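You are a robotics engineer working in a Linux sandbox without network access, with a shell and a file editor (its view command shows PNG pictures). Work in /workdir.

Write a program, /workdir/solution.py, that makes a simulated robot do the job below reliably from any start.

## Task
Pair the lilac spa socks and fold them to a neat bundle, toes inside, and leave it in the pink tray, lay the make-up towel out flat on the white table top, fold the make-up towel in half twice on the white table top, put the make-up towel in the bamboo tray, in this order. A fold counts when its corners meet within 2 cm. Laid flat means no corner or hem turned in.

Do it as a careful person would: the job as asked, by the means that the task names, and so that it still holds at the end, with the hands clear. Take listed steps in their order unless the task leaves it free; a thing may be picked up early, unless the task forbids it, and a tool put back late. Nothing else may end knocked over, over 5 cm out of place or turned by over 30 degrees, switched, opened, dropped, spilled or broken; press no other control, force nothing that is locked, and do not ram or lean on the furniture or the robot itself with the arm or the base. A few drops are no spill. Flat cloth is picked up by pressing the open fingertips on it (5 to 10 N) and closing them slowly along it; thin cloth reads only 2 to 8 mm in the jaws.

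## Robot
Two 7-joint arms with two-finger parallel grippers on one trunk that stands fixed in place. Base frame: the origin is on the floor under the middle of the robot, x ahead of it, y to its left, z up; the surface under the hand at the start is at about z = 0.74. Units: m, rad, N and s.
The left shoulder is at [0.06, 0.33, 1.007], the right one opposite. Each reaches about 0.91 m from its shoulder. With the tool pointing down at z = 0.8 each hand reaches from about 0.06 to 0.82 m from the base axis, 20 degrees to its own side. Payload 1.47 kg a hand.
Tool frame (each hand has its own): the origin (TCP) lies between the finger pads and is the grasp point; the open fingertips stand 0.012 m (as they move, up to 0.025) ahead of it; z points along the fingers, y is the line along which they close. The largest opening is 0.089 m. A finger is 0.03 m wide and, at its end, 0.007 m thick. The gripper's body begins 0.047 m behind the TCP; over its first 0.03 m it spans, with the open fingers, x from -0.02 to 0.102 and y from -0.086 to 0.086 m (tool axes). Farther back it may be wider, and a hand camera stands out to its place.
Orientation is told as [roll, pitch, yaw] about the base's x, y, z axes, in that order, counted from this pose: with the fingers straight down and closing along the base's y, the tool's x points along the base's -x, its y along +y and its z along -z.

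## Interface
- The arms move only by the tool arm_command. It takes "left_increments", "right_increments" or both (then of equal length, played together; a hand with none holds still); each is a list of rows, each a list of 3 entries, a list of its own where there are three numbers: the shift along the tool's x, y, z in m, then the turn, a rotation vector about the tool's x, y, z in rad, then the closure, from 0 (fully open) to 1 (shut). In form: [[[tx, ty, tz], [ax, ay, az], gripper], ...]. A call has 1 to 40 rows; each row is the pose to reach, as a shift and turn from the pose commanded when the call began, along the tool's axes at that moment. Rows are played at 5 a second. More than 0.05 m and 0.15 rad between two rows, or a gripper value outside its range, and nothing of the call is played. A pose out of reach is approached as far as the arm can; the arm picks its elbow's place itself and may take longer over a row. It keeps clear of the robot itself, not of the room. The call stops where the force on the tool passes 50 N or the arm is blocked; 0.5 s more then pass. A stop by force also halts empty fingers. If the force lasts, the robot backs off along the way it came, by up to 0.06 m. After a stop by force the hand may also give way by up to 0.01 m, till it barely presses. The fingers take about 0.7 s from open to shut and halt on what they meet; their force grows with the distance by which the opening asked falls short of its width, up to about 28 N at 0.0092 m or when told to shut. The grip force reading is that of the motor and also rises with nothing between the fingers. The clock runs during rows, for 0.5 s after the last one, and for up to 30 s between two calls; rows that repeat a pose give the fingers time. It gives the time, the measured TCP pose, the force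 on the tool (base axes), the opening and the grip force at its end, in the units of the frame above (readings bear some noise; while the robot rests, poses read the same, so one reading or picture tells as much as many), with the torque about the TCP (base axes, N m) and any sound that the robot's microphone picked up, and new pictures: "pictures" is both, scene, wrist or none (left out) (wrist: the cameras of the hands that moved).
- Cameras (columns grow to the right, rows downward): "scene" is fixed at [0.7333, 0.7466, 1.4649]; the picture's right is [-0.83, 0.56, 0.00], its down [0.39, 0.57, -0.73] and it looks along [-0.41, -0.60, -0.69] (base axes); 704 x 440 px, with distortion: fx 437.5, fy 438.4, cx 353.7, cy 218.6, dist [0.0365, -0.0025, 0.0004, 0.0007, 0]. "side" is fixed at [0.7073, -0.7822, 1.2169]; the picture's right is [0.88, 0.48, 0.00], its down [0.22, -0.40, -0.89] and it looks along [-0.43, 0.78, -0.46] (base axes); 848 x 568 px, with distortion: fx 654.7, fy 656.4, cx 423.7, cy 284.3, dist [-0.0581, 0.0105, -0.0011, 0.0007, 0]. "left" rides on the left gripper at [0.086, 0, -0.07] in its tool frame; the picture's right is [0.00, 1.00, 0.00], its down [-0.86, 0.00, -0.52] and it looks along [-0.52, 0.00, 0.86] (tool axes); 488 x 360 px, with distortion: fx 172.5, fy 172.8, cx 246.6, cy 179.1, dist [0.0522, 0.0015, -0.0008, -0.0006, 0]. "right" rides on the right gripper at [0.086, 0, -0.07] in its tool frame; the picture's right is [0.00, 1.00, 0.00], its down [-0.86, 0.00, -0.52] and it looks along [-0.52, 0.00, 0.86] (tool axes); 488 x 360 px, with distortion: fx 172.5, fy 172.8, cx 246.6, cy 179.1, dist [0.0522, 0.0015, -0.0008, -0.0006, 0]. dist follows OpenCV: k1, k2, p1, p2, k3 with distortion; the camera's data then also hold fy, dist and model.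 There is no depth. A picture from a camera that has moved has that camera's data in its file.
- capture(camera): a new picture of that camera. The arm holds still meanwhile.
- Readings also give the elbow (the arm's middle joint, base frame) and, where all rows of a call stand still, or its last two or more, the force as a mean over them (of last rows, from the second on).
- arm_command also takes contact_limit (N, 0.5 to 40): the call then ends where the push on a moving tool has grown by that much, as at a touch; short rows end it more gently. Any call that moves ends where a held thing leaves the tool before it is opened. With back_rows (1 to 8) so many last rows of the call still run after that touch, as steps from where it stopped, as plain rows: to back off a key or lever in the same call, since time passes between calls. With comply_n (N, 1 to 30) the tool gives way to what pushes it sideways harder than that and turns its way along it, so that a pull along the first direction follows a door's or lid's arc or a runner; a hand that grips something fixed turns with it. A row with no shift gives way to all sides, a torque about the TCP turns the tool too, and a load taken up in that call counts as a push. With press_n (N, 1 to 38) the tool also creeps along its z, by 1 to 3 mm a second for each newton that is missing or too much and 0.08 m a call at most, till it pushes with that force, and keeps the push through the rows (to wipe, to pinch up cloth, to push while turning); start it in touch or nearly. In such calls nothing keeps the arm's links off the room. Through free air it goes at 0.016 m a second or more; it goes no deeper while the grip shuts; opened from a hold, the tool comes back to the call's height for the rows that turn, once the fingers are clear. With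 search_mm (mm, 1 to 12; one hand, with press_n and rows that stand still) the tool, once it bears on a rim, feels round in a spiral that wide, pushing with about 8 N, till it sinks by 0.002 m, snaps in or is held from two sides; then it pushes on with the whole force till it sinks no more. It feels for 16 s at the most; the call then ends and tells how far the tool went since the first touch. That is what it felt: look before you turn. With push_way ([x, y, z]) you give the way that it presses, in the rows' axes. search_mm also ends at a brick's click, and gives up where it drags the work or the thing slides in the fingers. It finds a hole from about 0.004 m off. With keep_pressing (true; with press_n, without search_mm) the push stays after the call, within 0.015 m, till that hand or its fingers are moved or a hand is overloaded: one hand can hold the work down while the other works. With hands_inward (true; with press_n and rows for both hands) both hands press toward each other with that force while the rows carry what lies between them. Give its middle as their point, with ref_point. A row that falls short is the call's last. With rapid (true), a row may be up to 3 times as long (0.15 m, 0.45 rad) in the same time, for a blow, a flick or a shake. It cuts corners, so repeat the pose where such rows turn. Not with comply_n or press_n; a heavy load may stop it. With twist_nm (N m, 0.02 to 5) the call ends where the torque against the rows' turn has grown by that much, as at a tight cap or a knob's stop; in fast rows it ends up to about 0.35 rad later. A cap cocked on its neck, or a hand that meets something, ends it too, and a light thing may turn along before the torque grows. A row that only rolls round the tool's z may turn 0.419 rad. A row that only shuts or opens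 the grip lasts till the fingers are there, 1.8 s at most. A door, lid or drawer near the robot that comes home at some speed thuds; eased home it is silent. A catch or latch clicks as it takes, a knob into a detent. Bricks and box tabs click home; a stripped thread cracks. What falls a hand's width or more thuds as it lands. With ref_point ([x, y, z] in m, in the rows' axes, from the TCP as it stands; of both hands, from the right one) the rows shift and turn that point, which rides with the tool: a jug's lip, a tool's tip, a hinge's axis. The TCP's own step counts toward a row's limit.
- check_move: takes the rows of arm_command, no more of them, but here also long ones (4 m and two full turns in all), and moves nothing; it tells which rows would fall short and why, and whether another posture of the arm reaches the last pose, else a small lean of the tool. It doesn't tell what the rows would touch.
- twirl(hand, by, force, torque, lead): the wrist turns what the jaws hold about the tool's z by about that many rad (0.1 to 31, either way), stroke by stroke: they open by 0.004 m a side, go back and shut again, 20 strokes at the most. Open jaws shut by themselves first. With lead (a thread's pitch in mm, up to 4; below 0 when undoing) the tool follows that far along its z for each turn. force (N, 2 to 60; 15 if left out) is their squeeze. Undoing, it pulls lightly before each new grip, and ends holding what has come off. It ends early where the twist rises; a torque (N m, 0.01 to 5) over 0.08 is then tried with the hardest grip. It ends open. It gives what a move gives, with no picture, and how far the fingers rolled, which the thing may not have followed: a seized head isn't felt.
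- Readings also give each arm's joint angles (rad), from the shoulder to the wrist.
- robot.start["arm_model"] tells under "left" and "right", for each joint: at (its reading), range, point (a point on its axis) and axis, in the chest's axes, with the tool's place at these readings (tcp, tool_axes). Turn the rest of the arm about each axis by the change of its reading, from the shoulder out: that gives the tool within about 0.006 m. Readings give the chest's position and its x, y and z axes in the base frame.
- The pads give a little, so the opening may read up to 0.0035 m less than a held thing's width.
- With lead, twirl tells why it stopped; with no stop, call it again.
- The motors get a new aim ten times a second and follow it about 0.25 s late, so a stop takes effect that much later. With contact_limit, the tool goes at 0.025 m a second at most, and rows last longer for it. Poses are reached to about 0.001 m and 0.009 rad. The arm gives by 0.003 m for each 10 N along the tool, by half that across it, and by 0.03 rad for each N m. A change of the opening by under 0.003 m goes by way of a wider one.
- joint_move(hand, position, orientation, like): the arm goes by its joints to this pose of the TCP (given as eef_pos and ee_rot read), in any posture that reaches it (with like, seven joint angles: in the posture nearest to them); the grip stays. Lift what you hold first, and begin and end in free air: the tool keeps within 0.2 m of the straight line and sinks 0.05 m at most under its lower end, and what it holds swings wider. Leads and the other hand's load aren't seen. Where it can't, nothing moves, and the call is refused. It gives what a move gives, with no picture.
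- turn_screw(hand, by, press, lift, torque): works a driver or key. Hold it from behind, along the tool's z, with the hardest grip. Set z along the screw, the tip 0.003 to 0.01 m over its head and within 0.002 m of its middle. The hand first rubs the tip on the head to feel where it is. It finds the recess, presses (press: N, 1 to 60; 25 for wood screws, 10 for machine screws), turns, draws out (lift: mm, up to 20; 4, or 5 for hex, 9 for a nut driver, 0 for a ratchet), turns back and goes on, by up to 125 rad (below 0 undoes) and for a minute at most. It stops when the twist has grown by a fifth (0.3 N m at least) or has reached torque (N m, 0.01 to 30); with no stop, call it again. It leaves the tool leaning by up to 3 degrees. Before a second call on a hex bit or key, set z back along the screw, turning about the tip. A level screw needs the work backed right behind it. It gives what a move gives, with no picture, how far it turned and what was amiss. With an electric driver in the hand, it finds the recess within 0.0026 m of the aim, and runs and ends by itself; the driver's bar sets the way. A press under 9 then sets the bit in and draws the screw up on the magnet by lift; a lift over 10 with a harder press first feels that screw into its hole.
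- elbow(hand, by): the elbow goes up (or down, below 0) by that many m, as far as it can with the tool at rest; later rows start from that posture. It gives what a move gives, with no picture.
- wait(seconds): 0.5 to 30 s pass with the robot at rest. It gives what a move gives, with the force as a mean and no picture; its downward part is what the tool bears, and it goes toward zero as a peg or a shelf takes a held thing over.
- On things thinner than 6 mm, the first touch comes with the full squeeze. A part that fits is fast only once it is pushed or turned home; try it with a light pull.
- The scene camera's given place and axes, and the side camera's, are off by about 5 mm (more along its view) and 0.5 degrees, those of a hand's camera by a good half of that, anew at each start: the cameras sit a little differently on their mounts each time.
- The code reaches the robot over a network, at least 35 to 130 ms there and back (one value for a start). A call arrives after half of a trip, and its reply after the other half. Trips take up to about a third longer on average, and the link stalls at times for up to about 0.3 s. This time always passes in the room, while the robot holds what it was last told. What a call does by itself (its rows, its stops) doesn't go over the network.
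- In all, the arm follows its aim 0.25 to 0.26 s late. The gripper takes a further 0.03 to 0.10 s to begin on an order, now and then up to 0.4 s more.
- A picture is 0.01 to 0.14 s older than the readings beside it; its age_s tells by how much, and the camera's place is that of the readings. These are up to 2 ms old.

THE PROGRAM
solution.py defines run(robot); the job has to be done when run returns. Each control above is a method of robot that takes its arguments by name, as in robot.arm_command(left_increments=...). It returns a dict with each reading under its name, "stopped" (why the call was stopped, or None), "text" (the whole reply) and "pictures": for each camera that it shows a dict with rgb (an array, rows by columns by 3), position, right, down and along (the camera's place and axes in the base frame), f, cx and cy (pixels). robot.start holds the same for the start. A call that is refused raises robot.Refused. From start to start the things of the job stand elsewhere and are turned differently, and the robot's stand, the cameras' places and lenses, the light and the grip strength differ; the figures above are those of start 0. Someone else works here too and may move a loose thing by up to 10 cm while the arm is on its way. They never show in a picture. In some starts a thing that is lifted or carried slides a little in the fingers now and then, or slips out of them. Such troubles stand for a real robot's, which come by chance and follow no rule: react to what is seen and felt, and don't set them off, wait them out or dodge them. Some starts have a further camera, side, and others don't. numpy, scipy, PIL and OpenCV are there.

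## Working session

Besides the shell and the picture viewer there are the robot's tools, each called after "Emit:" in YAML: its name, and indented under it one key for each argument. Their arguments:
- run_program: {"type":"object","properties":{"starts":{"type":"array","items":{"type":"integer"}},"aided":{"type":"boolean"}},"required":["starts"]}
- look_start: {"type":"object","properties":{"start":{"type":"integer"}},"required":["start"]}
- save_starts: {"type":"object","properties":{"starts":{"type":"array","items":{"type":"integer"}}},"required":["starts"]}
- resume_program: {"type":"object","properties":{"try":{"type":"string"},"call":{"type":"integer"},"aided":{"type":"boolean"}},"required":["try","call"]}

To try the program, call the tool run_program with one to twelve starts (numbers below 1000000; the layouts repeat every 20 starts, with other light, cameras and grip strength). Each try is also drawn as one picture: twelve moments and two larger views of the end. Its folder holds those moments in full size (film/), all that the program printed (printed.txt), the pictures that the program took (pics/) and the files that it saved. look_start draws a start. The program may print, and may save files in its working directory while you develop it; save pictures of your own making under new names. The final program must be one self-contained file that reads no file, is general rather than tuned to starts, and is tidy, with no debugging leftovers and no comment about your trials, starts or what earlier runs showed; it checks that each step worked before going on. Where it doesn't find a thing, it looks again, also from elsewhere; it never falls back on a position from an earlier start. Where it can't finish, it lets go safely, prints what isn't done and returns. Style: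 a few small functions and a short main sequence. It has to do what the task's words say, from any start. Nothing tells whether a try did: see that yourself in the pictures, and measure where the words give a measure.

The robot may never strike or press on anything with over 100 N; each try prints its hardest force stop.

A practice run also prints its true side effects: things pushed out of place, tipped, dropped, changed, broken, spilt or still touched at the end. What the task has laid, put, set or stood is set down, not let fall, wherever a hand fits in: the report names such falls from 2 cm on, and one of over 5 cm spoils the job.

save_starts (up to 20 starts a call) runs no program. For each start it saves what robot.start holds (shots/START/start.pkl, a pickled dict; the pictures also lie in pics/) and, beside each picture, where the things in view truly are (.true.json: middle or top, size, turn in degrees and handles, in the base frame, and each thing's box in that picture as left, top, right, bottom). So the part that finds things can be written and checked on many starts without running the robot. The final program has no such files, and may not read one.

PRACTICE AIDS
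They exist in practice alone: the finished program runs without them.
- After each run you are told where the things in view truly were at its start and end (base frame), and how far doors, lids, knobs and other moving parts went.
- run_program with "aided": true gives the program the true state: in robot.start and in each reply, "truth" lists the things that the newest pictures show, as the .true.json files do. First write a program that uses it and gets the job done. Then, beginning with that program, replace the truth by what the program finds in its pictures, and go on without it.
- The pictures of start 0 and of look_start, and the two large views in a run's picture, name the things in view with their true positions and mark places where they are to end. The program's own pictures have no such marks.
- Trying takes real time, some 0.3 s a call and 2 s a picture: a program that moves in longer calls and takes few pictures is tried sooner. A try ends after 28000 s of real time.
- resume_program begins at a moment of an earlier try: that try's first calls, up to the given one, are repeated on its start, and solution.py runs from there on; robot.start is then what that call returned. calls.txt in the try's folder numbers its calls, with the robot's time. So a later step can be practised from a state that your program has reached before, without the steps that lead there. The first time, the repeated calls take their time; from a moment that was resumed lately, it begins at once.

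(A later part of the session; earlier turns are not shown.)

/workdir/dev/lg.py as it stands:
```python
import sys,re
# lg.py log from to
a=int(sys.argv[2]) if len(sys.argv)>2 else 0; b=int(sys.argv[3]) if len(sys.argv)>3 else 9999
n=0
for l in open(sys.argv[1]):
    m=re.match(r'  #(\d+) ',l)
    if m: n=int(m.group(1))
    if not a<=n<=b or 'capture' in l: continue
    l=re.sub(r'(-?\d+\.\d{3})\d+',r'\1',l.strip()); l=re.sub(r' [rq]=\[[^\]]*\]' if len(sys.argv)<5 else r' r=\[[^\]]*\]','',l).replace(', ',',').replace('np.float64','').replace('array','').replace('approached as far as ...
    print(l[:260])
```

View /workdir/dev/a.png

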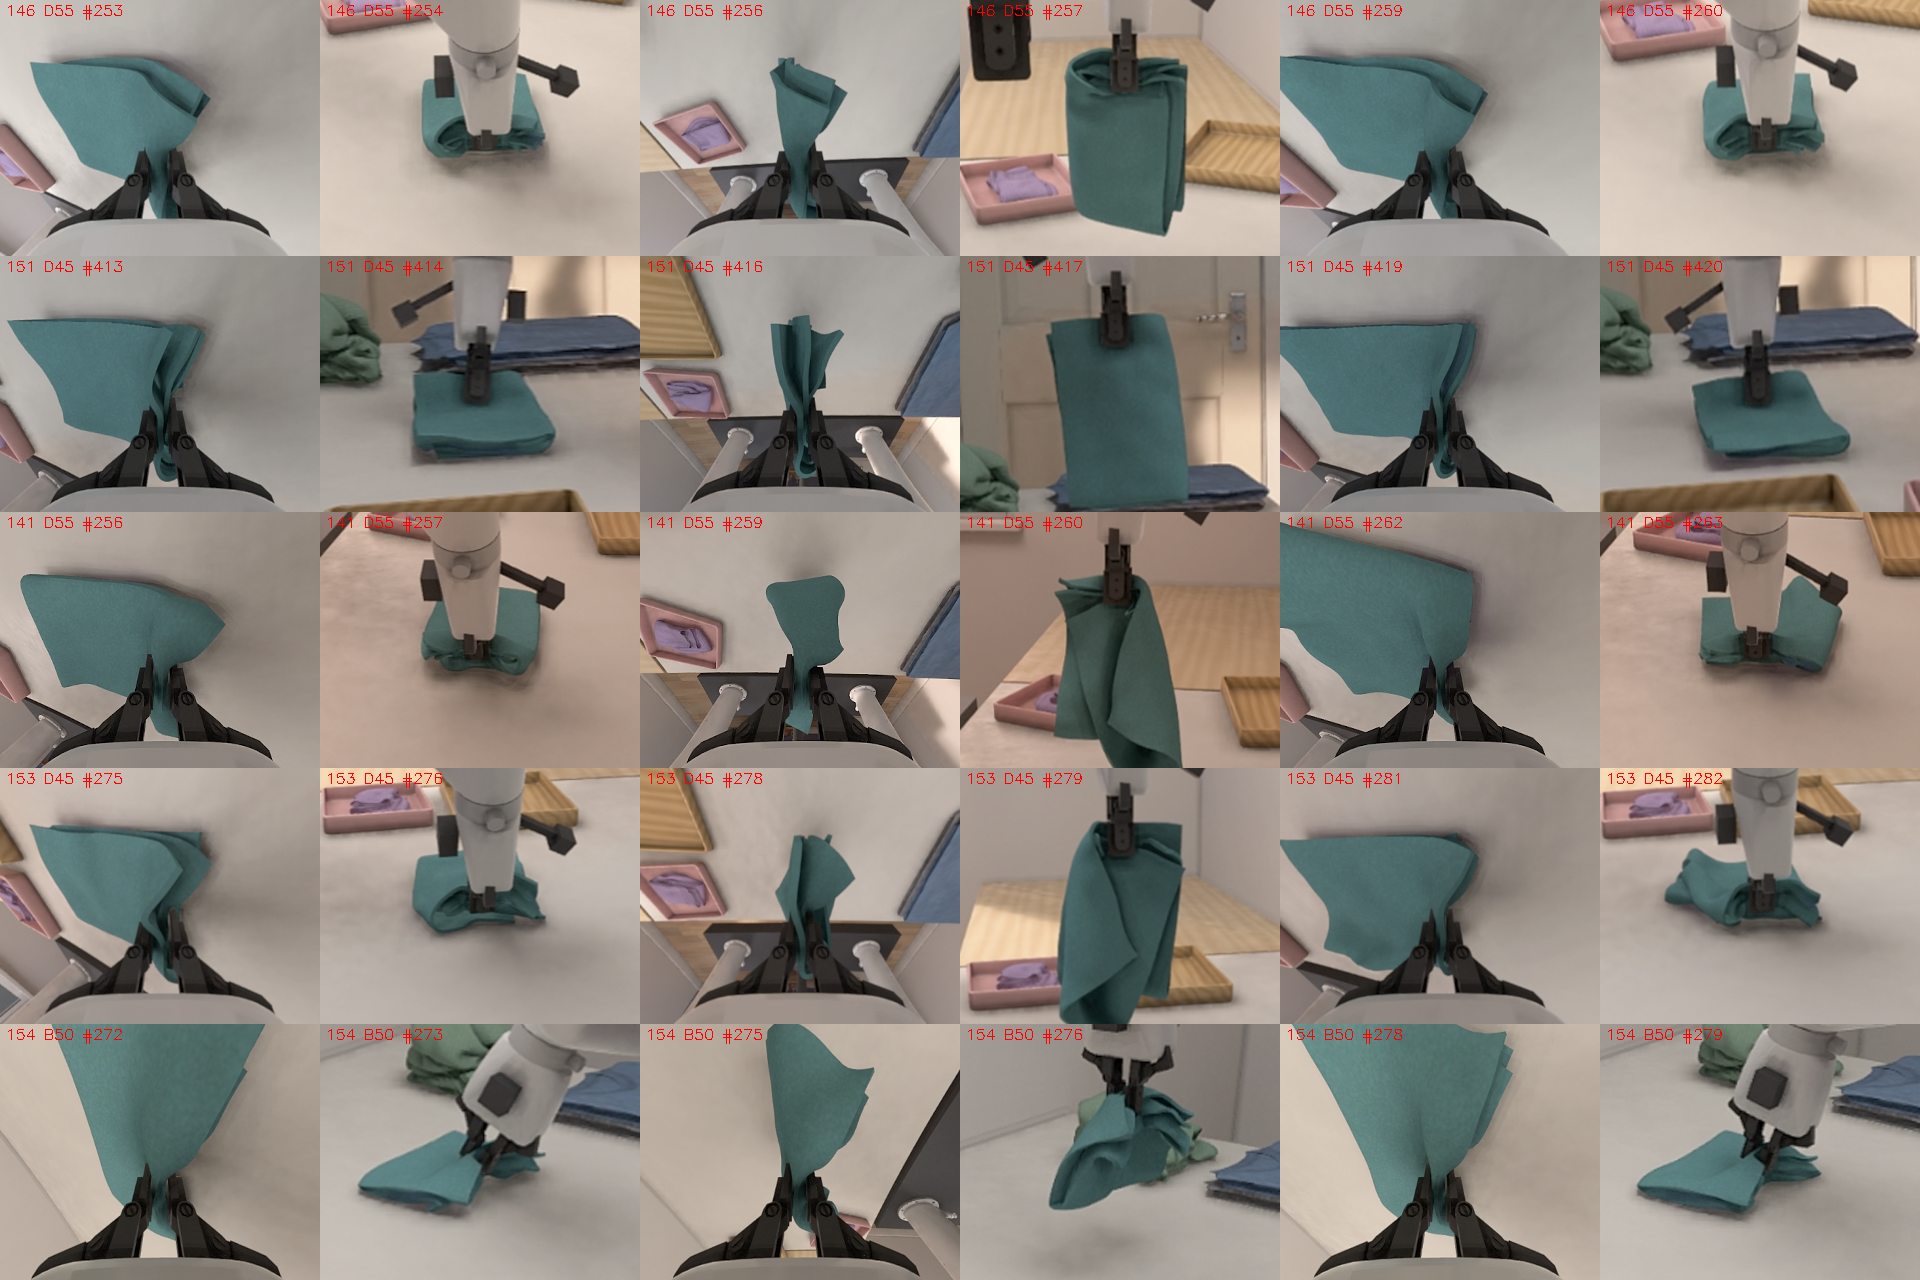

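```bash
cd /workdir; python dev/fl.py 015 157:0 159:0 155:0 153:0 146:1 151:1; python dev/lg.py runs/015_start145/log.txt 286 303 q | cut -c1-250; python dev/lg.py runs/015_start153/log.txt 296 312 q | cut -c1-250; grep "^TRAY" runs/015_start154/log.txt
```

```text
#286 [496.2|4] arm 13  L p=[0.382,0.390,1.165] q=[1.3,-0.9,-0.7,1.8,-0.6,1.9,0.5] F=[0.1,0.1,-0.4] w=0.088 g=0.0 R p=[0.551,-0.196,0.843] q=[0.2,0.3,0.1,2.0,-0.1,0.8,1.3] F=[0.7,-0.5,-0.9] w=0.088 g=0.0
INSPECT [0.599,-0.266]
#288 [497.5|2] arm 3  R p=[0.608,-0.278,0.814] q=[0.0,0.5,0.1,1.9,-0.0,0.8,1.1] F=[-0.2,-0.2,0.0] w=0.088 g=0.0
OBLIQUE [0.599,-0.266]
#290 [499.3|3] arm 6  R p=[0.598,-0.266,1.064] q=[0.1,0.2,0.1,1.5,-0.0,1.4,1.1] F=[-0.1,1.1,-0.3] w=0.088 g=0.0
SIDE C40 0
#291 [503.2|6] arm 14  L p=[0.528,-0.062,0.880] q=[3.1,-0.8,-2.1,1.6,-0.7,1.2,1.1] F=[0.8,1.0,-0.2] w=0.052 g=0.1 R p=[0.382,-0.390,1.165] q=[-0.0,-0.4,-0.1,1.9,-0.1,1.7,-0.1] F=[0.0,0.3,-0.2] w=0.088 g=0.0
UNMOVED left 0.004
#293 [505.1|4] arm 5  L p=[0.526,-0.061,0.779] q=[3.1,-1.0,-2.1,1.6,-0.9,1.0,1.2] F=[-0.5,-0.1,0.1] w=0.052 g=0.1
#294 [506.5|6] arm 4 {'press_n': 6} L p=[0.527,-0.062,0.773] q=[3.1,-1.0,-2.1,1.6,-0.9,1.0,1.2] F=[-0.3,0.1,3.8] w=0.052 g=0.8
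THICK 0.014 0.012 [ 0. -0.]
#295 [509.4|20] arm 9 {'press_n': 6} L p=[0.527,-0.077,0.774] q=[2.8,-1.1,-2.0,1.8,-1.0,0.6,1.1] F=[0.3,1.8,4.4] w=0.010 g=26.8
#296 [510.4|5] arm 2  L p=[0.526,-0.077,0.784] q=[2.8,-1.1,-2.0,1.8,-1.0,0.6,1.1] F=[0.0,1.0,-0.4] w=0.009 g=25.3
#299 [514.1|22] arm 17  L p=[0.527,-0.130,1.038] q=[3.1,-1.0,-1.6,1.2,-0.9,1.4,1.2] F=[0.6,0.1,-0.2] w=0.009 g=25.0 left hand out of reach,: row 11 (row 11: joint 1 at its end (1 is at the shoulder); short by 0.021 m and 0.017 rad)
MISHAP out of reach
#300 [517.1|14] arm 12  R p=[0.383,-0.510,1.285] q=[-0.1,-0.1,-0.4,1.2,-0.0,2.1,-0.5] F=[-0.9,-0.8,-0.3] w=0.088 g=0.2
#301 [518.7|8] arm 5  R p=[0.379,-0.389,1.164] q=[0.0,-0.5,-0.1,1.9,-0.1,1.7,-0.1] F=[-0.8,-0.2,-0.3] w=0.088 g=0.0
#302 [519.5|3] arm 1  L p=[0.527,-0.130,1.038] q=[3.1,-1.0,-1.6,1.2,-0.9,1.4,1.2] F=[0.4,0.3,-0.9] w=0.009 g=25.4
#303 [520.4|4] arm 9  L p=[0.528,-0.129,1.028] q=[3.1,-1.1,-1.6,1.2,-1.0,1.4,1.2] F=[0.2,-0.7,-0.3] w=0.009 g=25.9 left hand out of reach,: row 1 (row 1: joint 1 at its end (1 is at the shoulder); short by 0.012 m and 0.052 rad)
INSPECT [0.571,-0.099]
#297 [473.3|1] arm 3  R p=[0.579,-0.110,0.814] q=[0.7,0.5,-0.4,1.8,0.3,0.8,1.1] F=[0.3,-0.1,-0.3] w=0.089 g=0.0
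OBLIQUE [0.571,-0.099]
#299 [475.1|2] arm 6  R p=[0.571,-0.099,1.065] q=[0.8,0.3,-0.4,1.4,0.1,1.5,1.2] F=[-0.8,-0.4,-0.5] w=0.089 g=0.0
SIDE D55 2
#300 [478.4|4] arm 13  L p=[0.474,0.359,1.165] q=[1.7,-0.9,-0.9,1.7,-0.8,1.9,-0.9] F=[-0.1,0.9,0.0] w=0.088 g=0.1 R p=[0.380,-0.390,1.165] q=[0.7,-0.6,-0.6,1.9,-0.3,1.8,0.2] F=[-0.2,-0.8,0.1] w=0.089 g=0.0
TRAY wood 1.26 [0.62  0.424] 90
#302 [483.2|5] arm 13  L p=[0.483,-0.085,0.877] q=[3.1,-1.2,-1.6,1.5,-1.2,1.6,1.4] F=[-0.7,0.7,-0.5] w=0.066 g=0.0 R p=[0.380,-0.389,1.164] q=[0.7,-0.6,-0.6,1.9,-0.3,1.8,0.2] F=[0.0,0.6,0.5] w=0.089 g=0.0
UNMOVED left 0.001
#304 [485.1|4] arm 5  L p=[0.477,-0.087,0.775] q=[3.1,-1.4,-1.7,1.6,-1.4,1.5,1.4] F=[0.7,0.8,2.5] w=0.067 g=0.5
#305 [486.4|5] arm 4 {'press_n': 6} L p=[0.477,-0.087,0.772] q=[3.1,-1.4,-1.7,1.6,-1.4,1.5,1.4] F=[-0.4,1.6,4.4] w=0.068 g=1.9
THICK 0.015 0.012 [-0. -0.]
#306 [487.2|3] arm 9 {'press_n': 6} L p=[0.477,-0.087,0.772] q=[3.1,-1.4,-1.7,1.5,-1.4,1.5,1.4] F=[-0.7,0.4,4.5] w=0.067 g=1.1 left hand out of reach,: row 1 (row 1: joint 1 at its end (1 is at the shoulder); short by 0.003 m and 0.087 rad)
MISHAP out of reach
#307 [490.7|12] arm 8  L p=[0.477,-0.066,0.889] q=[3.0,-1.2,-1.6,1.5,-1.2,1.6,1.4] F=[-0.1,0.3,-0.6] w=0.088 g=0.1
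#308 [494.6|5] joi 0 {'hand': 'left','position': [0.43,0.25,1.18],'orientation': [0,0,3.141],'like': [0.2,-0.3,0,1.8,0,1.6,0.2]} L p=[0.429,0.25,1.179] q=[0.2,-0.3,0.0,1.7,0.0,1.7,0.2] F=[0.5,-0.9,-0.5] w=0.088 g=0.0 R p=[0.381,-0.389,1.164] q=[0.7,-
#309 [496.6|3] arm 4  L p=[0.380,0.39,1.164] q=[0.1,-0.5,-0.2,1.9,-0.1,1.7,-0.1] F=[0.4,0.7,0.3] w=0.088 g=0.0
#310 [499.6|3] arm 12  R p=[0.380,-0.509,1.284] q=[0.8,-0.2,-1.0,1.2,-0.2,2.1,-0.3] F=[0.0,-0.2,0.4] w=0.089 g=0.0
#311 [501.5|3] joi 0 {'hand': 'right','position': [0.43,-0.25,1.18],'orientation': [0,0,3.141],'like': [0.2,-0.3,0,1.8,0,1.6,0.2]} L p=[0.380,0.39,1.164] q=[0.1,-0.5,-0.2,1.9,-0.1,1.7,-0.1] F=[0.6,1.0,0.1] w=0.088 g=0.1 R p=[0.429,-0.249,1.179] q=[0.
#312 [502.9|2] arm 4  R p=[0.38,-0.39,1.165] q=[0.1,-0.5,-0.2,1.9,-0.1,1.7,-0.1] F=[-0.2,-0.3,0.0] w=0.089 g=0.1
TRAY pink 1.34 [0.348 0.468] 76
TRAY pink end [0.348 0.468] 0.0 [0.15, 0.112, 0.839, 0.014]
TRAY wood 0.6 [0.1   0.564] 0
TRAY wood 0.42 [0.1   0.688] 42
TRAY wood end [0.1   0.688] 0.0 [0.07, 0.036, 0.868, 0.002]
```

View /workdir/dev/a.png

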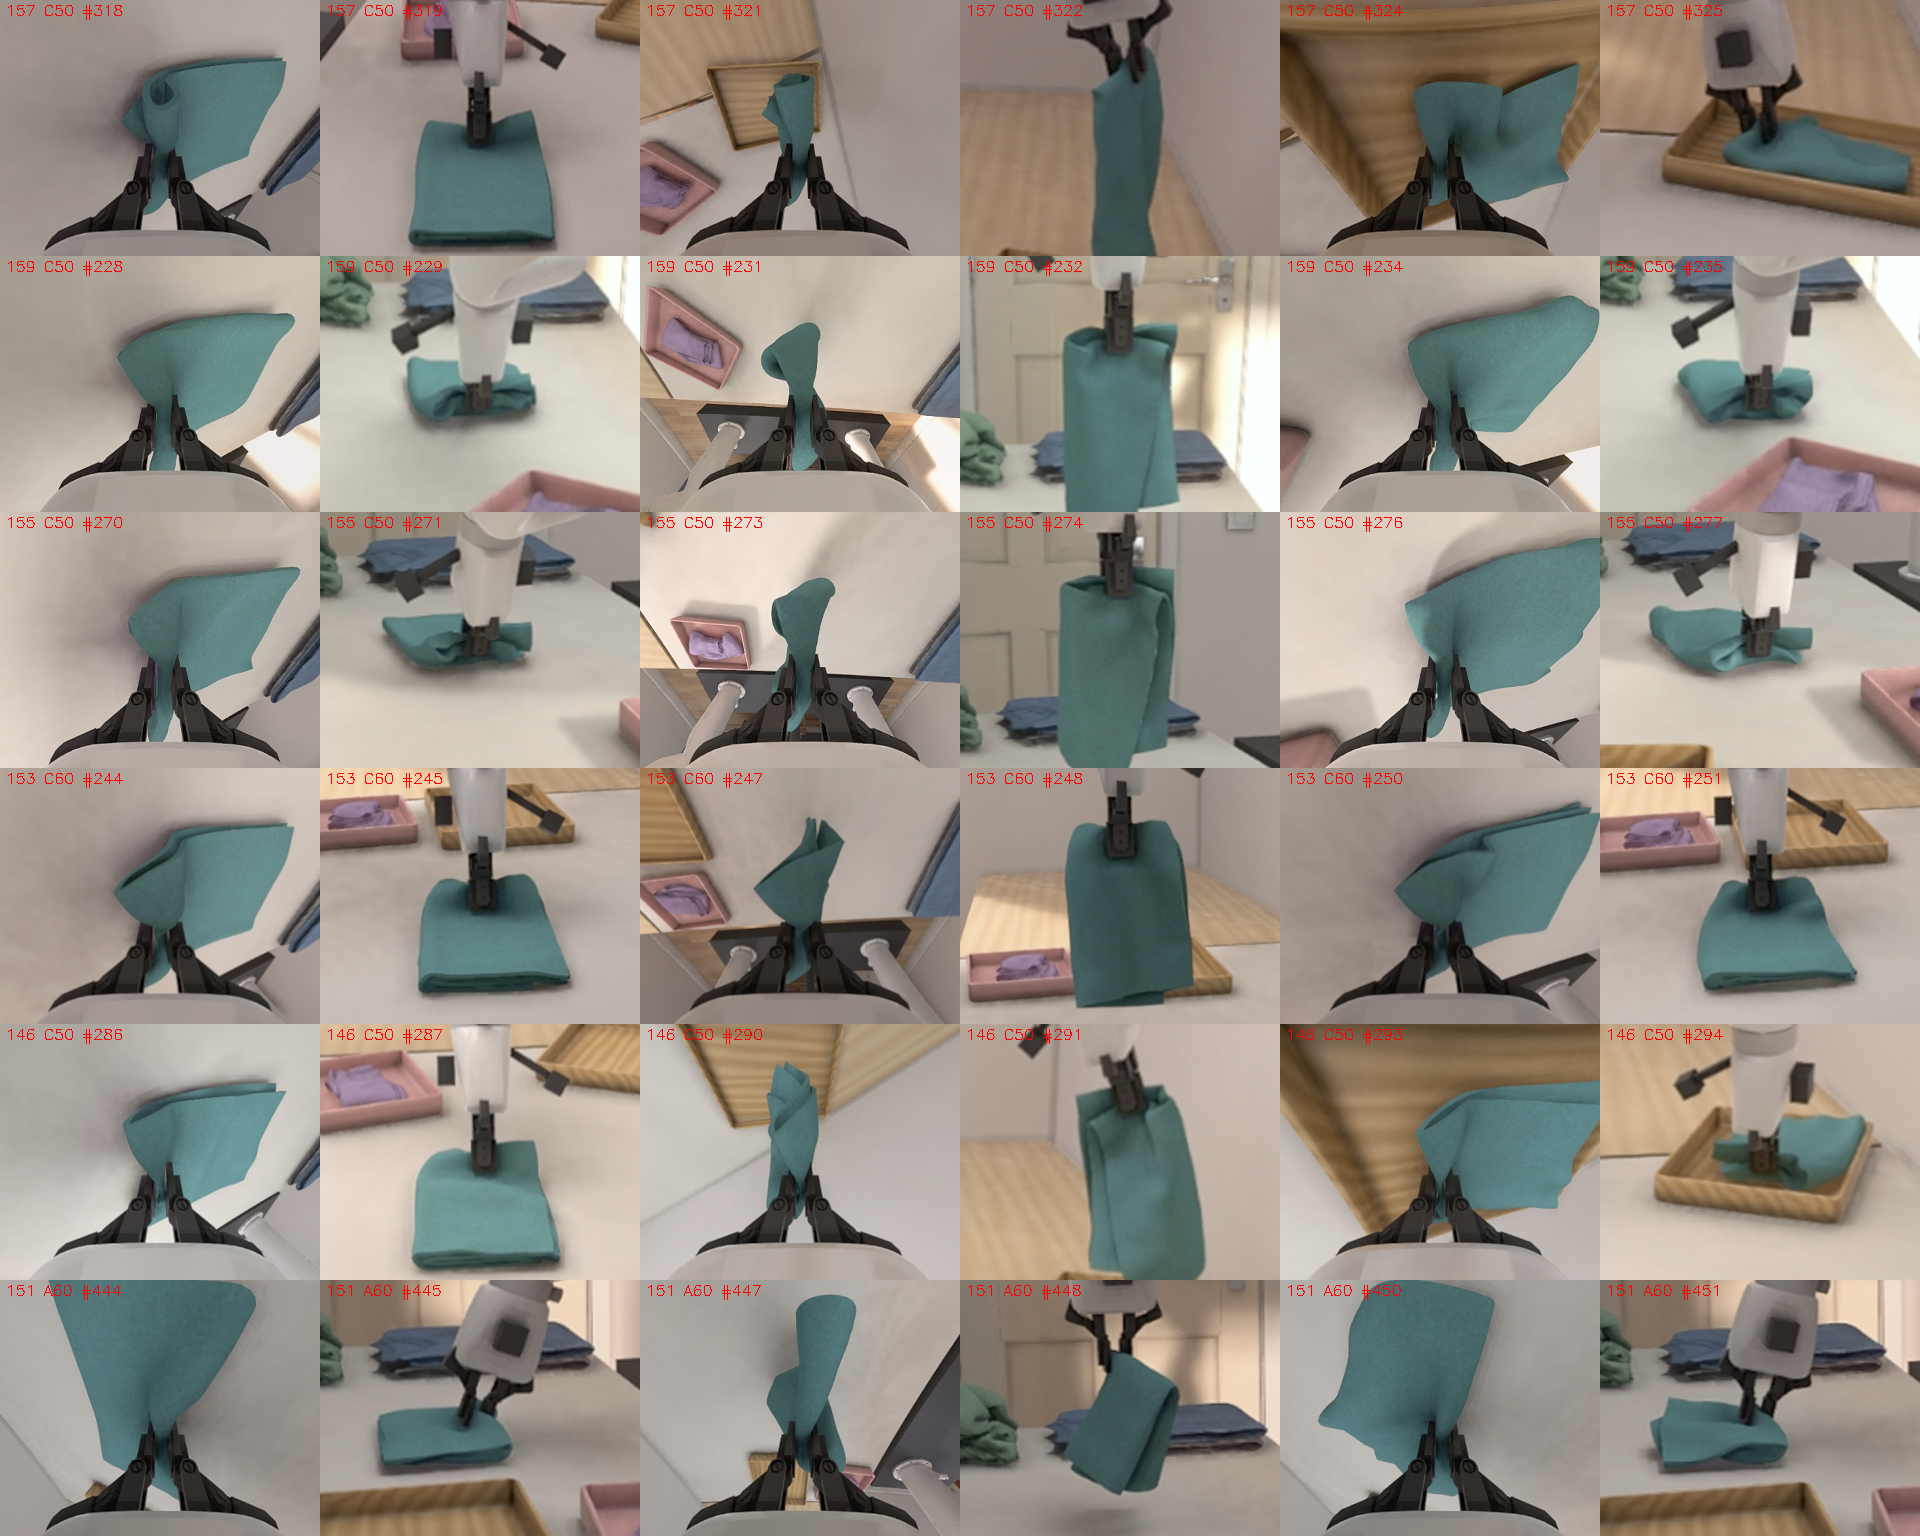

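```bash
cd /workdir; for s in 146 157; do grep -A200 "^LOOK .* 0 0.1[23]" runs/015_start$s/log.txt | grep " arm \| joi \|^LOOK\|^SIGHT\|^SIDE" | sed -E 's/ r=\[[^]]*\]//g; s/ F=\[[^]]*\] w=[^ ]* g=[^ ]*//g; s/(\.[0-9]{2})[0-9]+/\1/g; s/, /,/g' | cut -c1-150 | head -48; done
```

```text
LOOK 174 0 0.12 0.45 0.29 0.96 [(87,1),(89,3),(87,5),(87,4)]
  #175 [312.6|12] arm 21  L p=[0.48,-0.02,1.09] q=[0.7,0.2,0.0,1.4,-0.0,1.5,-1.8] R p=[0.38,-0.35,1.16] q=[-0.0,-0.5,-0.0,1.9,-0.0,1.6,-0.1]
  #176 [314.3|6] arm 5  L p=[0.49,-0.06,1.07] q=[0.7,0.4,0.1,1.2,-0.0,1.5,-2.4] R p=[0.38,-0.38,1.16] q=[-0.1,-0.4,-0.1,1.9,-0.0,1.7,-0.1]
  #178 [319.6|10] arm 21  L p=[0.50,-0.06,1.07] q=[0.9,0.4,-0.3,1.1,0.1,1.6,0.3] R p=[0.38,-0.38,1.16] q=[-0.1,-0.5,-0.1,1.9,-0.0,1.7,-0.1]
  #179 [320.9|3] arm 3  L p=[0.49,-0.06,1.07] q=[1.0,0.4,-0.3,1.2,0.1,1.6,0.6] R p=[0.38,-0.39,1.16] q=[-0.1,-0.5,-0.1,1.9,-0.0,1.7,-0.1]
SIGHT [[0.45,0.29,0.95],[0.45,0.3,0.96]]
  #181 [324.4|7] arm 11  L p=[0.64,-0.06,0.87] q=[0.7,1.0,-0.3,0.8,0.3,1.4,0.5] R p=[0.37,-0.06,0.87] q=[0.2,-0.1,0.5,2.4,0.0,0.8,0.7]
  #184 [327.1|9] arm 5  L p=[0.63,-0.06,0.77] q=[0.8,1.1,-0.3,1.0,0.3,1.1,0.5] R p=[0.37,-0.06,0.76] q=[0.2,0.2,0.5,2.5,-0.2,0.5,0.9]
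  #185 [328.6|10] arm 4 {'press_n': 6} L p=[0.63,-0.06,0.76] q=[0.8,1.1,-0.3,1.0,0.3,1.1,0.5] R p=[0.37,-0.06,0.76] q=[0.2,0.2,0.5,2.5,-0.2,0.5,0.9]
  #186 [337.0|59] arm 9 {'press_n': 6} L p=[0.63,-0.06,0.76] q=[0.8,1.1,-0.3,1.0,0.3,1.1,0.5] R p=[0.37,-0.06,0.76] q=[0.2,0.2,0.5,2.5,-0.2,0.5,0.9]
  #187 [338.6|8] arm 2  L p=[0.63,-0.06,0.77] q=[0.8,1.1,-0.3,1.0,0.3,1.1,0.5] R p=[0.37,-0.06,0.77] q=[0.2,0.2,0.5,2.5,-0.2,0.5,0.8]
  #191 [342.2|12] arm 10  L p=[0.63,-0.06,1.03] q=[0.7,0.8,-0.3,0.8,0.2,1.4,0.5] R p=[0.37,-0.06,1.03] q=[0.2,-0.3,0.5,2.1,0.1,1.3,0.6]
  #192 [344.7|13] arm 9  L p=[0.63,-0.26,1.02] q=[0.7,0.9,-0.0,0.8,0.5,0.8,0.5] R p=[0.37,-0.26,1.02] q=[0.0,-0.4,0.4,2.3,-0.3,1.4,0.5]
  #194 [348.7|15] arm 16  L p=[0.63,0.03,0.77] q=[0.5,0.8,-0.1,1.6,0.6,0.8,0.0] R p=[0.37,0.03,0.77] q=[0.4,0.6,0.6,1.9,-0.6,1.1,1.3]
  #196 [351.9|13] arm 9  L p=[0.63,0.06,0.89] q=[0.5,0.5,-0.2,1.6,0.5,1.0,0.1] R p=[0.37,0.07,0.89] q=[0.4,0.5,0.7,1.7,-0.5,1.4,1.3]
  #197 [355.4|4] arm 10  L p=[0.42,0.14,1.17] q=[0.7,-0.4,-0.1,1.9,-0.2,1.4,0.6] R p=[0.42,-0.19,1.17] q=[0.1,-0.5,0.2,2.0,0.0,1.4,0.3]
  #198 [356.2|2] arm 1  L p=[0.42,0.13,1.17] q=[0.7,-0.4,-0.1,1.9,-0.2,1.4,0.6] R p=[0.42,-0.20,1.17] q=[0.1,-0.5,0.2,2.0,0.0,1.4,0.3]
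LOOK 200 1 0.06 0.29 0.22 0.99 [(94,2),(90,3),(94,1),(107,0)]
  #201 [360.6|3] arm 14  L p=[0.50,-0.07,1.07] q=[0.8,0.5,-0.0,1.1,0.0,1.6,-0.9] R p=[0.37,-0.39,1.16] q=[-0.0,-0.5,-0.1,1.9,-0.1,1.7,-0.1]
  #203 [365.9|4] arm 21  L p=[0.50,-0.06,1.07] q=[1.0,0.5,-0.5,1.1,0.2,1.6,1.8] R p=[0.38,-0.38,1.16] q=[-0.0,-0.4,-0.1,1.9,-0.0,1.7,-0.1]
  #204 [367.1|1] arm 3  L p=[0.50,-0.07,1.07] q=[1.0,0.5,-0.5,1.1,0.2,1.6,2.2] R p=[0.37,-0.38,1.16] q=[-0.0,-0.5,-0.1,1.9,-0.0,1.7,-0.1]
SIGHT [[0.30,0.23,0.96],[0.29,0.22,0.98]]
  #206 [372.4|5] arm 17  L p=[0.37,0.39,1.16] q=[1.0,-0.8,-0.7,1.9,-0.5,1.8,0.4] R p=[0.41,-0.10,0.84] q=[-0.3,0.0,0.8,2.4,-0.0,0.7,2.8]
  #208 [374.6|2] arm 3  R p=[0.34,-0.18,0.81] q=[-0.2,-0.3,0.7,2.8,0.3,0.6,2.5]
  #210 [377.9|3] arm 12  L p=[0.38,0.38,1.16] q=[1.1,-0.7,-0.7,1.9,-0.5,1.9,0.4] R p=[0.58,-0.13,0.84] q=[-0.2,0.6,0.7,1.8,-0.4,0.9,1.3]
  #212 [379.6|1] arm 3  R p=[0.66,-0.18,0.81] q=[-0.2,0.8,0.6,1.5,-0.5,1.0,1.2]
  #214 [382.4|3] arm 6  R p=[0.65,-0.17,1.06] q=[-0.1,0.6,0.7,1.0,-0.4,1.6,1.1]
  #215 [385.5|4] arm 12  L p=[0.50,0.03,0.87] q=[1.1,0.4,-0.6,1.9,0.3,0.9,2.0] R p=[0.50,-0.17,0.87] q=[-0.3,0.1,0.6,2.2,-0.1,0.8,2.0]
  #218 [387.9|4] arm 5  L p=[0.50,0.03,0.77] q=[1.0,0.6,-0.5,2.0,0.4,0.7,1.9] R p=[0.49,-0.17,0.77] q=[-0.2,0.4,0.6,2.2,-0.4,0.6,2.2]
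  #219 [389.4|7] arm 4 {'press_n': 6} L p=[0.50,0.03,0.76] q=[1.0,0.6,-0.5,2.0,0.4,0.7,1.9] R p=[0.49,-0.17,0.76] q=[-0.2,0.4,0.6,2.2,-0.4,0.6,2.2]
  #220 [392.1|16] arm 9 {'press_n': 6} L p=[0.50,0.03,0.77] q=[1.0,0.6,-0.5,2.0,0.4,0.7,1.9] R p=[0.50,-0.17,0.77] q=[-0.2,0.4,0.6,2.2,-0.4,0.6,2.2]
  #221 [393.9|12] arm 2  L p=[0.50,0.03,0.77] q=[1.0,0.5,-0.5,2.0,0.4,0.7,1.9] R p=[0.49,-0.17,0.78] q=[-0.2,0.4,0.6,2.2,-0.3,0.6,2.2]
  #225 [396.5|10] arm 7  L p=[0.50,0.03,0.95] q=[1.1,0.3,-0.6,1.8,0.2,1.1,2.1] R p=[0.50,-0.16,0.95] q=[-0.3,0.0,0.6,2.0,-0.0,1.1,1.9]
  #226 [398.8|11] arm 8  L p=[0.66,0.02,0.94] q=[1.1,0.5,-0.7,1.7,0.1,0.6,2.1] R p=[0.66,-0.16,0.94] q=[-0.2,0.3,0.5,1.9,-0.6,0.5,2.3]
  #228 [402.4|18] arm 12  L p=[0.44,0.03,0.77] q=[1.5,0.4,-0.7,2.4,0.0,0.2,2.4] R p=[0.43,-0.16,0.78] q=[-0.1,0.1,0.5,2.6,-0.7,0.3,2.6]
  #230 [406.7|15] arm 9  L p=[0.40,0.02,0.89] q=[2.0,-0.2,-1.2,2.4,-0.7,0.7,2.9] R p=[0.40,-0.16,0.89] q=[0.1,-0.4,0.4,2.7,0.0,0.6,2.1]
  #231 [410.1|4] arm 13  L p=[0.42,0.13,1.17] q=[2.0,-0.8,-0.8,1.8,-0.8,1.7,1.1] R p=[0.42,-0.20,1.17] q=[0.4,-0.5,0.0,2.0,-0.1,1.4,0.4]
  #232 [412.9|3] joi 0 {'hand': 'left','position': [0.43,0.25,1.18],'orientation': [0,0,3.14],'like': [0.2,-0.3,0,1.8,0,1.6,0.2]} L p=[0.43,0.24,1.17]
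  #233 [414.2|1] arm 3  L p=[0.42,0.13,1.18] q=[0.3,-0.4,0.2,1.9,-0.0,1.4,0.5] R p=[0.42,-0.19,1.17] q=[0.4,-0.5,0.0,2.0,-0.1,1.4,0.4]
LOOK 235 2 0.03 0.22 0.15 0.98 [(91,2),(92,7),(85,4),(99,5)]
  #236 [419.8|5] arm 20  L p=[0.48,-0.02,1.09] q=[0.5,0.2,0.3,1.4,-0.1,1.5,-1.7] R p=[0.39,-0.34,1.16] q=[0.3,-0.5,-0.2,1.9,-0.1,1.6,0.1]
  #237 [421.9|3] arm 6  L p=[0.50,-0.07,1.07] q=[0.5,0.5,0.4,1.1,-0.2,1.6,-2.4] R p=[0.38,-0.39,1.16] q=[0.3,-0.5,-0.3,1.9,-0.1,1.7,-0.0]
  #239 [427.2|5] arm 21  L p=[0.50,-0.07,1.07] q=[0.7,0.5,0.0,1.1,-0.0,1.6,0.3] R p=[0.37,-0.38,1.16] q=[0.3,-0.5,-0.3,1.9,-0.1,1.7,-0.0]
  #240 [428.7|2] arm 4  L p=[0.50,-0.07,1.07] q=[0.8,0.5,-0.0,1.1,0.0,1.6,0.7] R p=[0.38,-0.39,1.16] q=[0.3,-0.5,-0.3,1.9,-0.2,1.7,-0.0]
SIGHT [[0.23,0.15,0.98],[0.23,0.16,0.97]]
  #242 [432.4|3] arm 11  L p=[0.37,0.38,1.16] q=[0.5,-0.5,-0.4,1.9,-0.2,1.7,0.1] R p=[0.52,-0.10,0.84] q=[0.4,0.3,0.0,2.0,-0.0,0.8,1.5]
  #244 [433.8|2] arm 3  R p=[0.56,-0.19,0.81] q=[0.3,0.4,-0.1,2.0,0.0,0.8,1.3]
  #246 [435.8|2] arm 6  R p=[0.56,-0.18,1.06] q=[0.3,0.2,-0.1,1.6,0.0,1.4,1.4]
LOOK 236 0 0.13 0.45 0.29 0.98 [(87,3),(93,3),(91,2),(92,4)]
  #237 [427.5|6] arm 21  L p=[0.46,0.00,1.09] q=[0.5,0.1,0.2,1.5,-0.1,1.4,-1.8] R p=[0.38,-0.36,1.16] q=[0.2,-0.5,-0.2,1.9,-0.1,1.6,-0.0]
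  #238 [429.0|2] arm 4  L p=[0.47,-0.02,1.07] q=[0.5,0.3,0.3,1.4,-0.1,1.5,-2.2] R p=[0.37,-0.39,1.16] q=[0.1,-0.5,-0.2,1.9,-0.1,1.7,-0.1]
  #240 [434.1|6] arm 21  L p=[0.47,-0.02,1.07] q=[0.7,0.2,0.1,1.4,-0.0,1.5,0.5] R p=[0.38,-0.38,1.16] q=[0.1,-0.5,-0.2,1.9,-0.1,1.7,-0.1]
  #241 [435.3|2] arm 3  L p=[0.47,-0.02,1.07] q=[0.7,0.2,0.0,1.4,-0.0,1.5,0.9] R p=[0.37,-0.38,1.16] q=[0.1,-0.5,-0.2,1.9,-0.1,1.7,-0.1]
SIGHT [[0.45,0.29,0.97],[0.45,0.29,0.97]]
  #243 [439.1|5] arm 11  L p=[0.61,-0.00,0.87] q=[0.6,0.7,-0.1,1.3,0.0,1.1,0.7] R p=[0.35,-0.04,0.87] q=[0.4,-0.1,0.4,2.4,0.0,0.8,0.6]
  #246 [441.6|4] arm 5  L p=[0.61,-0.00,0.76] q=[0.6,0.8,-0.1,1.4,0.1,0.9,0.7] R p=[0.35,-0.04,0.77] q=[0.4,0.2,0.4,2.5,-0.1,0.5,0.7]
  #247 [443.0|6] arm 4 {'press_n': 6} L p=[0.61,-0.00,0.76] q=[0.6,0.8,-0.1,1.4,0.1,0.9,0.7] R p=[0.35,-0.04,0.76] q=[0.4,0.2,0.3,2.5,-0.2,0.5,0.7]
  #248 [451.2|43] arm 9 {'press_n': 6} L p=[0.61,-0.00,0.76] q=[0.6,0.8,-0.1,1.4,0.1,0.9,0.7] R p=[0.35,-0.04,0.76] q=[0.4,0.2,0.3,2.5,-0.1,0.5,0.7]
  #249 [452.9|8] arm 2  L p=[0.61,-0.00,0.77] q=[0.6,0.8,-0.1,1.4,0.1,0.9,0.7] R p=[0.35,-0.04,0.77] q=[0.4,0.2,0.4,2.5,-0.1,0.5,0.7]
  #253 [456.2|13] arm 10  L p=[0.60,-0.00,1.03] q=[0.6,0.7,-0.1,0.9,0.0,1.6,0.7] R p=[0.35,-0.04,1.03] q=[0.4,-0.3,0.4,2.1,0.1,1.3,0.5]
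  #254 [458.6|14] arm 9  L p=[0.63,-0.20,1.02] q=[0.6,0.9,0.1,0.8,0.3,1.0,0.7] R p=[0.38,-0.24,1.02] q=[0.2,-0.4,0.3,2.3,-0.4,1.4,0.4]
  #256 [462.5|23] arm 16  L p=[0.59,0.09,0.77] q=[0.2,0.6,0.1,1.9,0.4,0.5,0.1] R p=[0.34,0.05,0.77] q=[0.6,0.6,0.5,1.9,-0.6,1.1,1.2]
  #258 [465.6|13] arm 9  L p=[0.59,0.12,0.89] q=[0.2,0.3,0.1,1.9,0.4,0.8,0.2] R p=[0.33,0.08,0.89] q=[0.6,0.4,0.6,1.7,-0.4,1.4,1.2]
  #259 [468.2|3] arm 10  L p=[0.42,0.14,1.17] q=[0.3,-0.4,0.2,1.9,-0.1,1.4,0.5] R p=[0.42,-0.20,1.18] q=[0.3,-0.5,0.1,2.0,-0.1,1.4,0.4]
  #260 [468.9|1] arm 1  L p=[0.42,0.13,1.18] q=[0.3,-0.4,0.2,1.9,-0.1,1.4,0.5] R p=[0.42,-0.2,1.17] q=[0.3,-0.5,0.1,2.0,-0.1,1.4,0.4]
LOOK 262 1 0.06 0.29 0.23 0.97 [(99,3),(88,6),(109,2),(94,1)]
  #263 [472.8|4] arm 13  L p=[0.48,-0.03,1.07] q=[0.5,0.3,0.3,1.4,-0.1,1.5,-0.6] R p=[0.38,-0.39,1.16] q=[0.2,-0.5,-0.2,1.9,-0.1,1.7,-0.1]
  #265 [477.9|5] arm 21  L p=[0.48,-0.03,1.07] q=[0.7,0.3,0.0,1.4,-0.0,1.5,2.1] R p=[0.38,-0.38,1.16] q=[0.2,-0.5,-0.2,1.9,-0.1,1.7,-0.1]
  #266 [479.1|1] arm 3  L p=[0.48,-0.03,1.07] q=[0.7,0.3,-0.0,1.3,-0.0,1.5,2.5] R p=[0.38,-0.38,1.16] q=[0.2,-0.5,-0.2,1.9,-0.1,1.7,-0.1]
SIGHT [[0.29,0.23,0.95],[0.30,0.23,0.96]]
  #268 [483.4|6] arm 17  L p=[0.37,0.39,1.16] q=[0.6,-0.6,-0.5,1.9,-0.3,1.7,0.1] R p=[0.40,-0.09,0.84] q=[-0.0,0.0,0.6,2.4,-0.0,0.7,2.8]
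  #270 [484.7|2] arm 3  R p=[0.35,-0.17,0.81] q=[-0.0,-0.2,0.6,2.7,0.2,0.6,2.5]
  #272 [488.0|4] arm 13  L p=[0.38,0.38,1.16] q=[0.6,-0.6,-0.5,1.9,-0.3,1.7,0.1] R p=[0.56,-0.08,0.84] q=[-0.0,0.5,0.6,1.8,-0.3,0.9,1.2]
  #274 [489.3|1] arm 3  R p=[0.65,-0.12,0.81] q=[-0.0,0.8,0.5,1.5,-0.4,1.0,1.0]
  #276 [491.5|2] arm 6  R p=[0.64,-0.11,1.06] q=[0.1,0.6,0.5,1.0,-0.3,1.6,1.0]
  #277 [494.8|4] arm 13  L p=[0.46,0.06,0.87] q=[0.6,0.2,-0.0,2.1,0.0,0.8,2.3] R p=[0.49,-0.14,0.87] q=[-0.0,0.2,0.4,2.2,-0.1,0.8,1.9]
  #280 [497.0|4] arm 5  L p=[0.46,0.06,0.77] q=[0.6,0.4,-0.0,2.2,0.0,0.6,2.3] R p=[0.50,-0.13,0.76] q=[-0.0,0.4,0.4,2.2,-0.3,0.6,2.0]
  #281 [498.4|8] arm 4 {'press_n': 6} L p=[0.46,0.06,0.76] q=[0.6,0.4,-0.0,2.2,0.0,0.6,2.3] R p=[0.50,-0.13,0.76] q=[-0.0,0.4,0.4,2.2,-0.3,0.6,2.0]
  #282 [502.4|18] arm 9 {'press_n': 6} L p=[0.46,0.05,0.77] q=[0.6,0.4,-0.0,2.2,0.0,0.6,2.3] R p=[0.50,-0.13,0.77] q=[0.0,0.4,0.4,2.2,-0.3,0.6,2.0]
  #283 [503.9|6] arm 2  L p=[0.46,0.06,0.77] q=[0.6,0.4,-0.0,2.2,0.0,0.6,2.3] R p=[0.49,-0.13,0.78] q=[-0.0,0.4,0.4,2.2,-0.2,0.6,2.0]
  #287 [506.3|10] arm 7  L p=[0.47,0.05,0.95] q=[0.6,0.1,-0.0,2.0,-0.0,1.1,2.3] R p=[0.50,-0.13,0.95] q=[-0.0,0.1,0.5,2.0,-0.0,1.1,1.8]
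  #288 [508.5|9] arm 8  L p=[0.62,0.08,0.94] q=[0.6,0.3,-0.1,1.9,-0.5,0.6,2.6] R p=[0.65,-0.10,0.94] q=[0.0,0.3,0.3,1.9,-0.4,0.5,2.1]
  #290 [511.6|14] arm 12  L p=[0.40,0.04,0.78] q=[1.2,0.2,-0.5,2.5,-0.6,0.3,3.1] R p=[0.44,-0.14,0.78] q=[0.1,0.1,0.3,2.6,-0.5,0.2,2.3]
  #292 [515.8|13] arm 9  L p=[0.36,0.04,0.89] q=[2.9,0.4,-2.0,2.5,0.1,0.6,2.5] R p=[0.40,-0.15,0.90] q=[0.2,-0.3,0.3,2.6,-0.0,0.7,1.9]
  #293 [519.3|4] arm 14  L p=[0.42,0.14,1.17] q=[2.6,0.6,-2.4,1.9,0.3,1.4,0.2] R p=[0.42,-0.19,1.17] q=[0.5,-0.5,-0.0,2.0,-0.1,1.4,0.4]
  #294 [522.9|3] joi 0 {'hand': 'left','position': [0.43,0.25,1.18],'orientation': [0,0,3.14],'like': [0.2,-0.3,0,1.8,0,1.6,0.2]} L p=[0.43,0.24,1.17]
  #295 [524.9|2] arm 3  L p=[0.42,0.14,1.17] q=[0.3,-0.4,0.2,1.9,-0.1,1.4,0.5] R p=[0.42,-0.20,1.17] q=[0.5,-0.5,-0.0,2.0,-0.1,1.4,0.4]
LOOK 297 2 0.03 0.22 0.15 0.98 [(85,5),(91,2),(90,3),(94,2)]
  #298 [530.2|5] arm 21  L p=[0.47,-0.00,1.09] q=[0.5,0.2,0.2,1.5,-0.1,1.5,-1.8] R p=[0.38,-0.35,1.16] q=[0.4,-0.5,-0.3,1.9,-0.2,1.7,0.1]
  #299 [532.4|2] arm 4  L p=[0.48,-0.03,1.07] q=[0.5,0.3,0.3,1.3,-0.1,1.5,-2.2] R p=[0.37,-0.38,1.16] q=[0.4,-0.5,-0.4,1.9,-0.2,1.7,0.0]
  #301 [537.5|4] arm 21  L p=[0.48,-0.03,1.07] q=[0.7,0.3,0.0,1.3,-0.0,1.5,0.5] R p=[0.37,-0.39,1.16] q=[0.4,-0.5,-0.4,1.9,-0.2,1.7,0.0]
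  #302 [538.6|1] arm 3  L p=[0.48,-0.03,1.07] q=[0.7,0.3,-0.0,1.3,0.0,1.5,0.9] R p=[0.38,-0.38,1.16] q=[0.4,-0.5,-0.4,1.9,-0.2,1.7,0.0]
SIGHT [[0.23,0.15,0.98],[0.23,0.16,0.97]]
  #304 [542.2|4] arm 10  L p=[0.38,0.38,1.16] q=[0.5,-0.5,-0.4,1.9,-0.2,1.7,0.1] R p=[0.52,-0.07,0.84] q=[0.5,0.3,0.0,2.0,-0.0,0.8,1.3]
  #306 [544.3|2] arm 3  R p=[0.58,-0.14,0.81] q=[0.4,0.5,-0.0,1.9,0.0,0.8,1.2]
  #308 [546.3|2] arm 6  R p=[0.57,-0.13,1.06] q=[0.4,0.3,-0.0,1.4,0.0,1.4,1.2]
```

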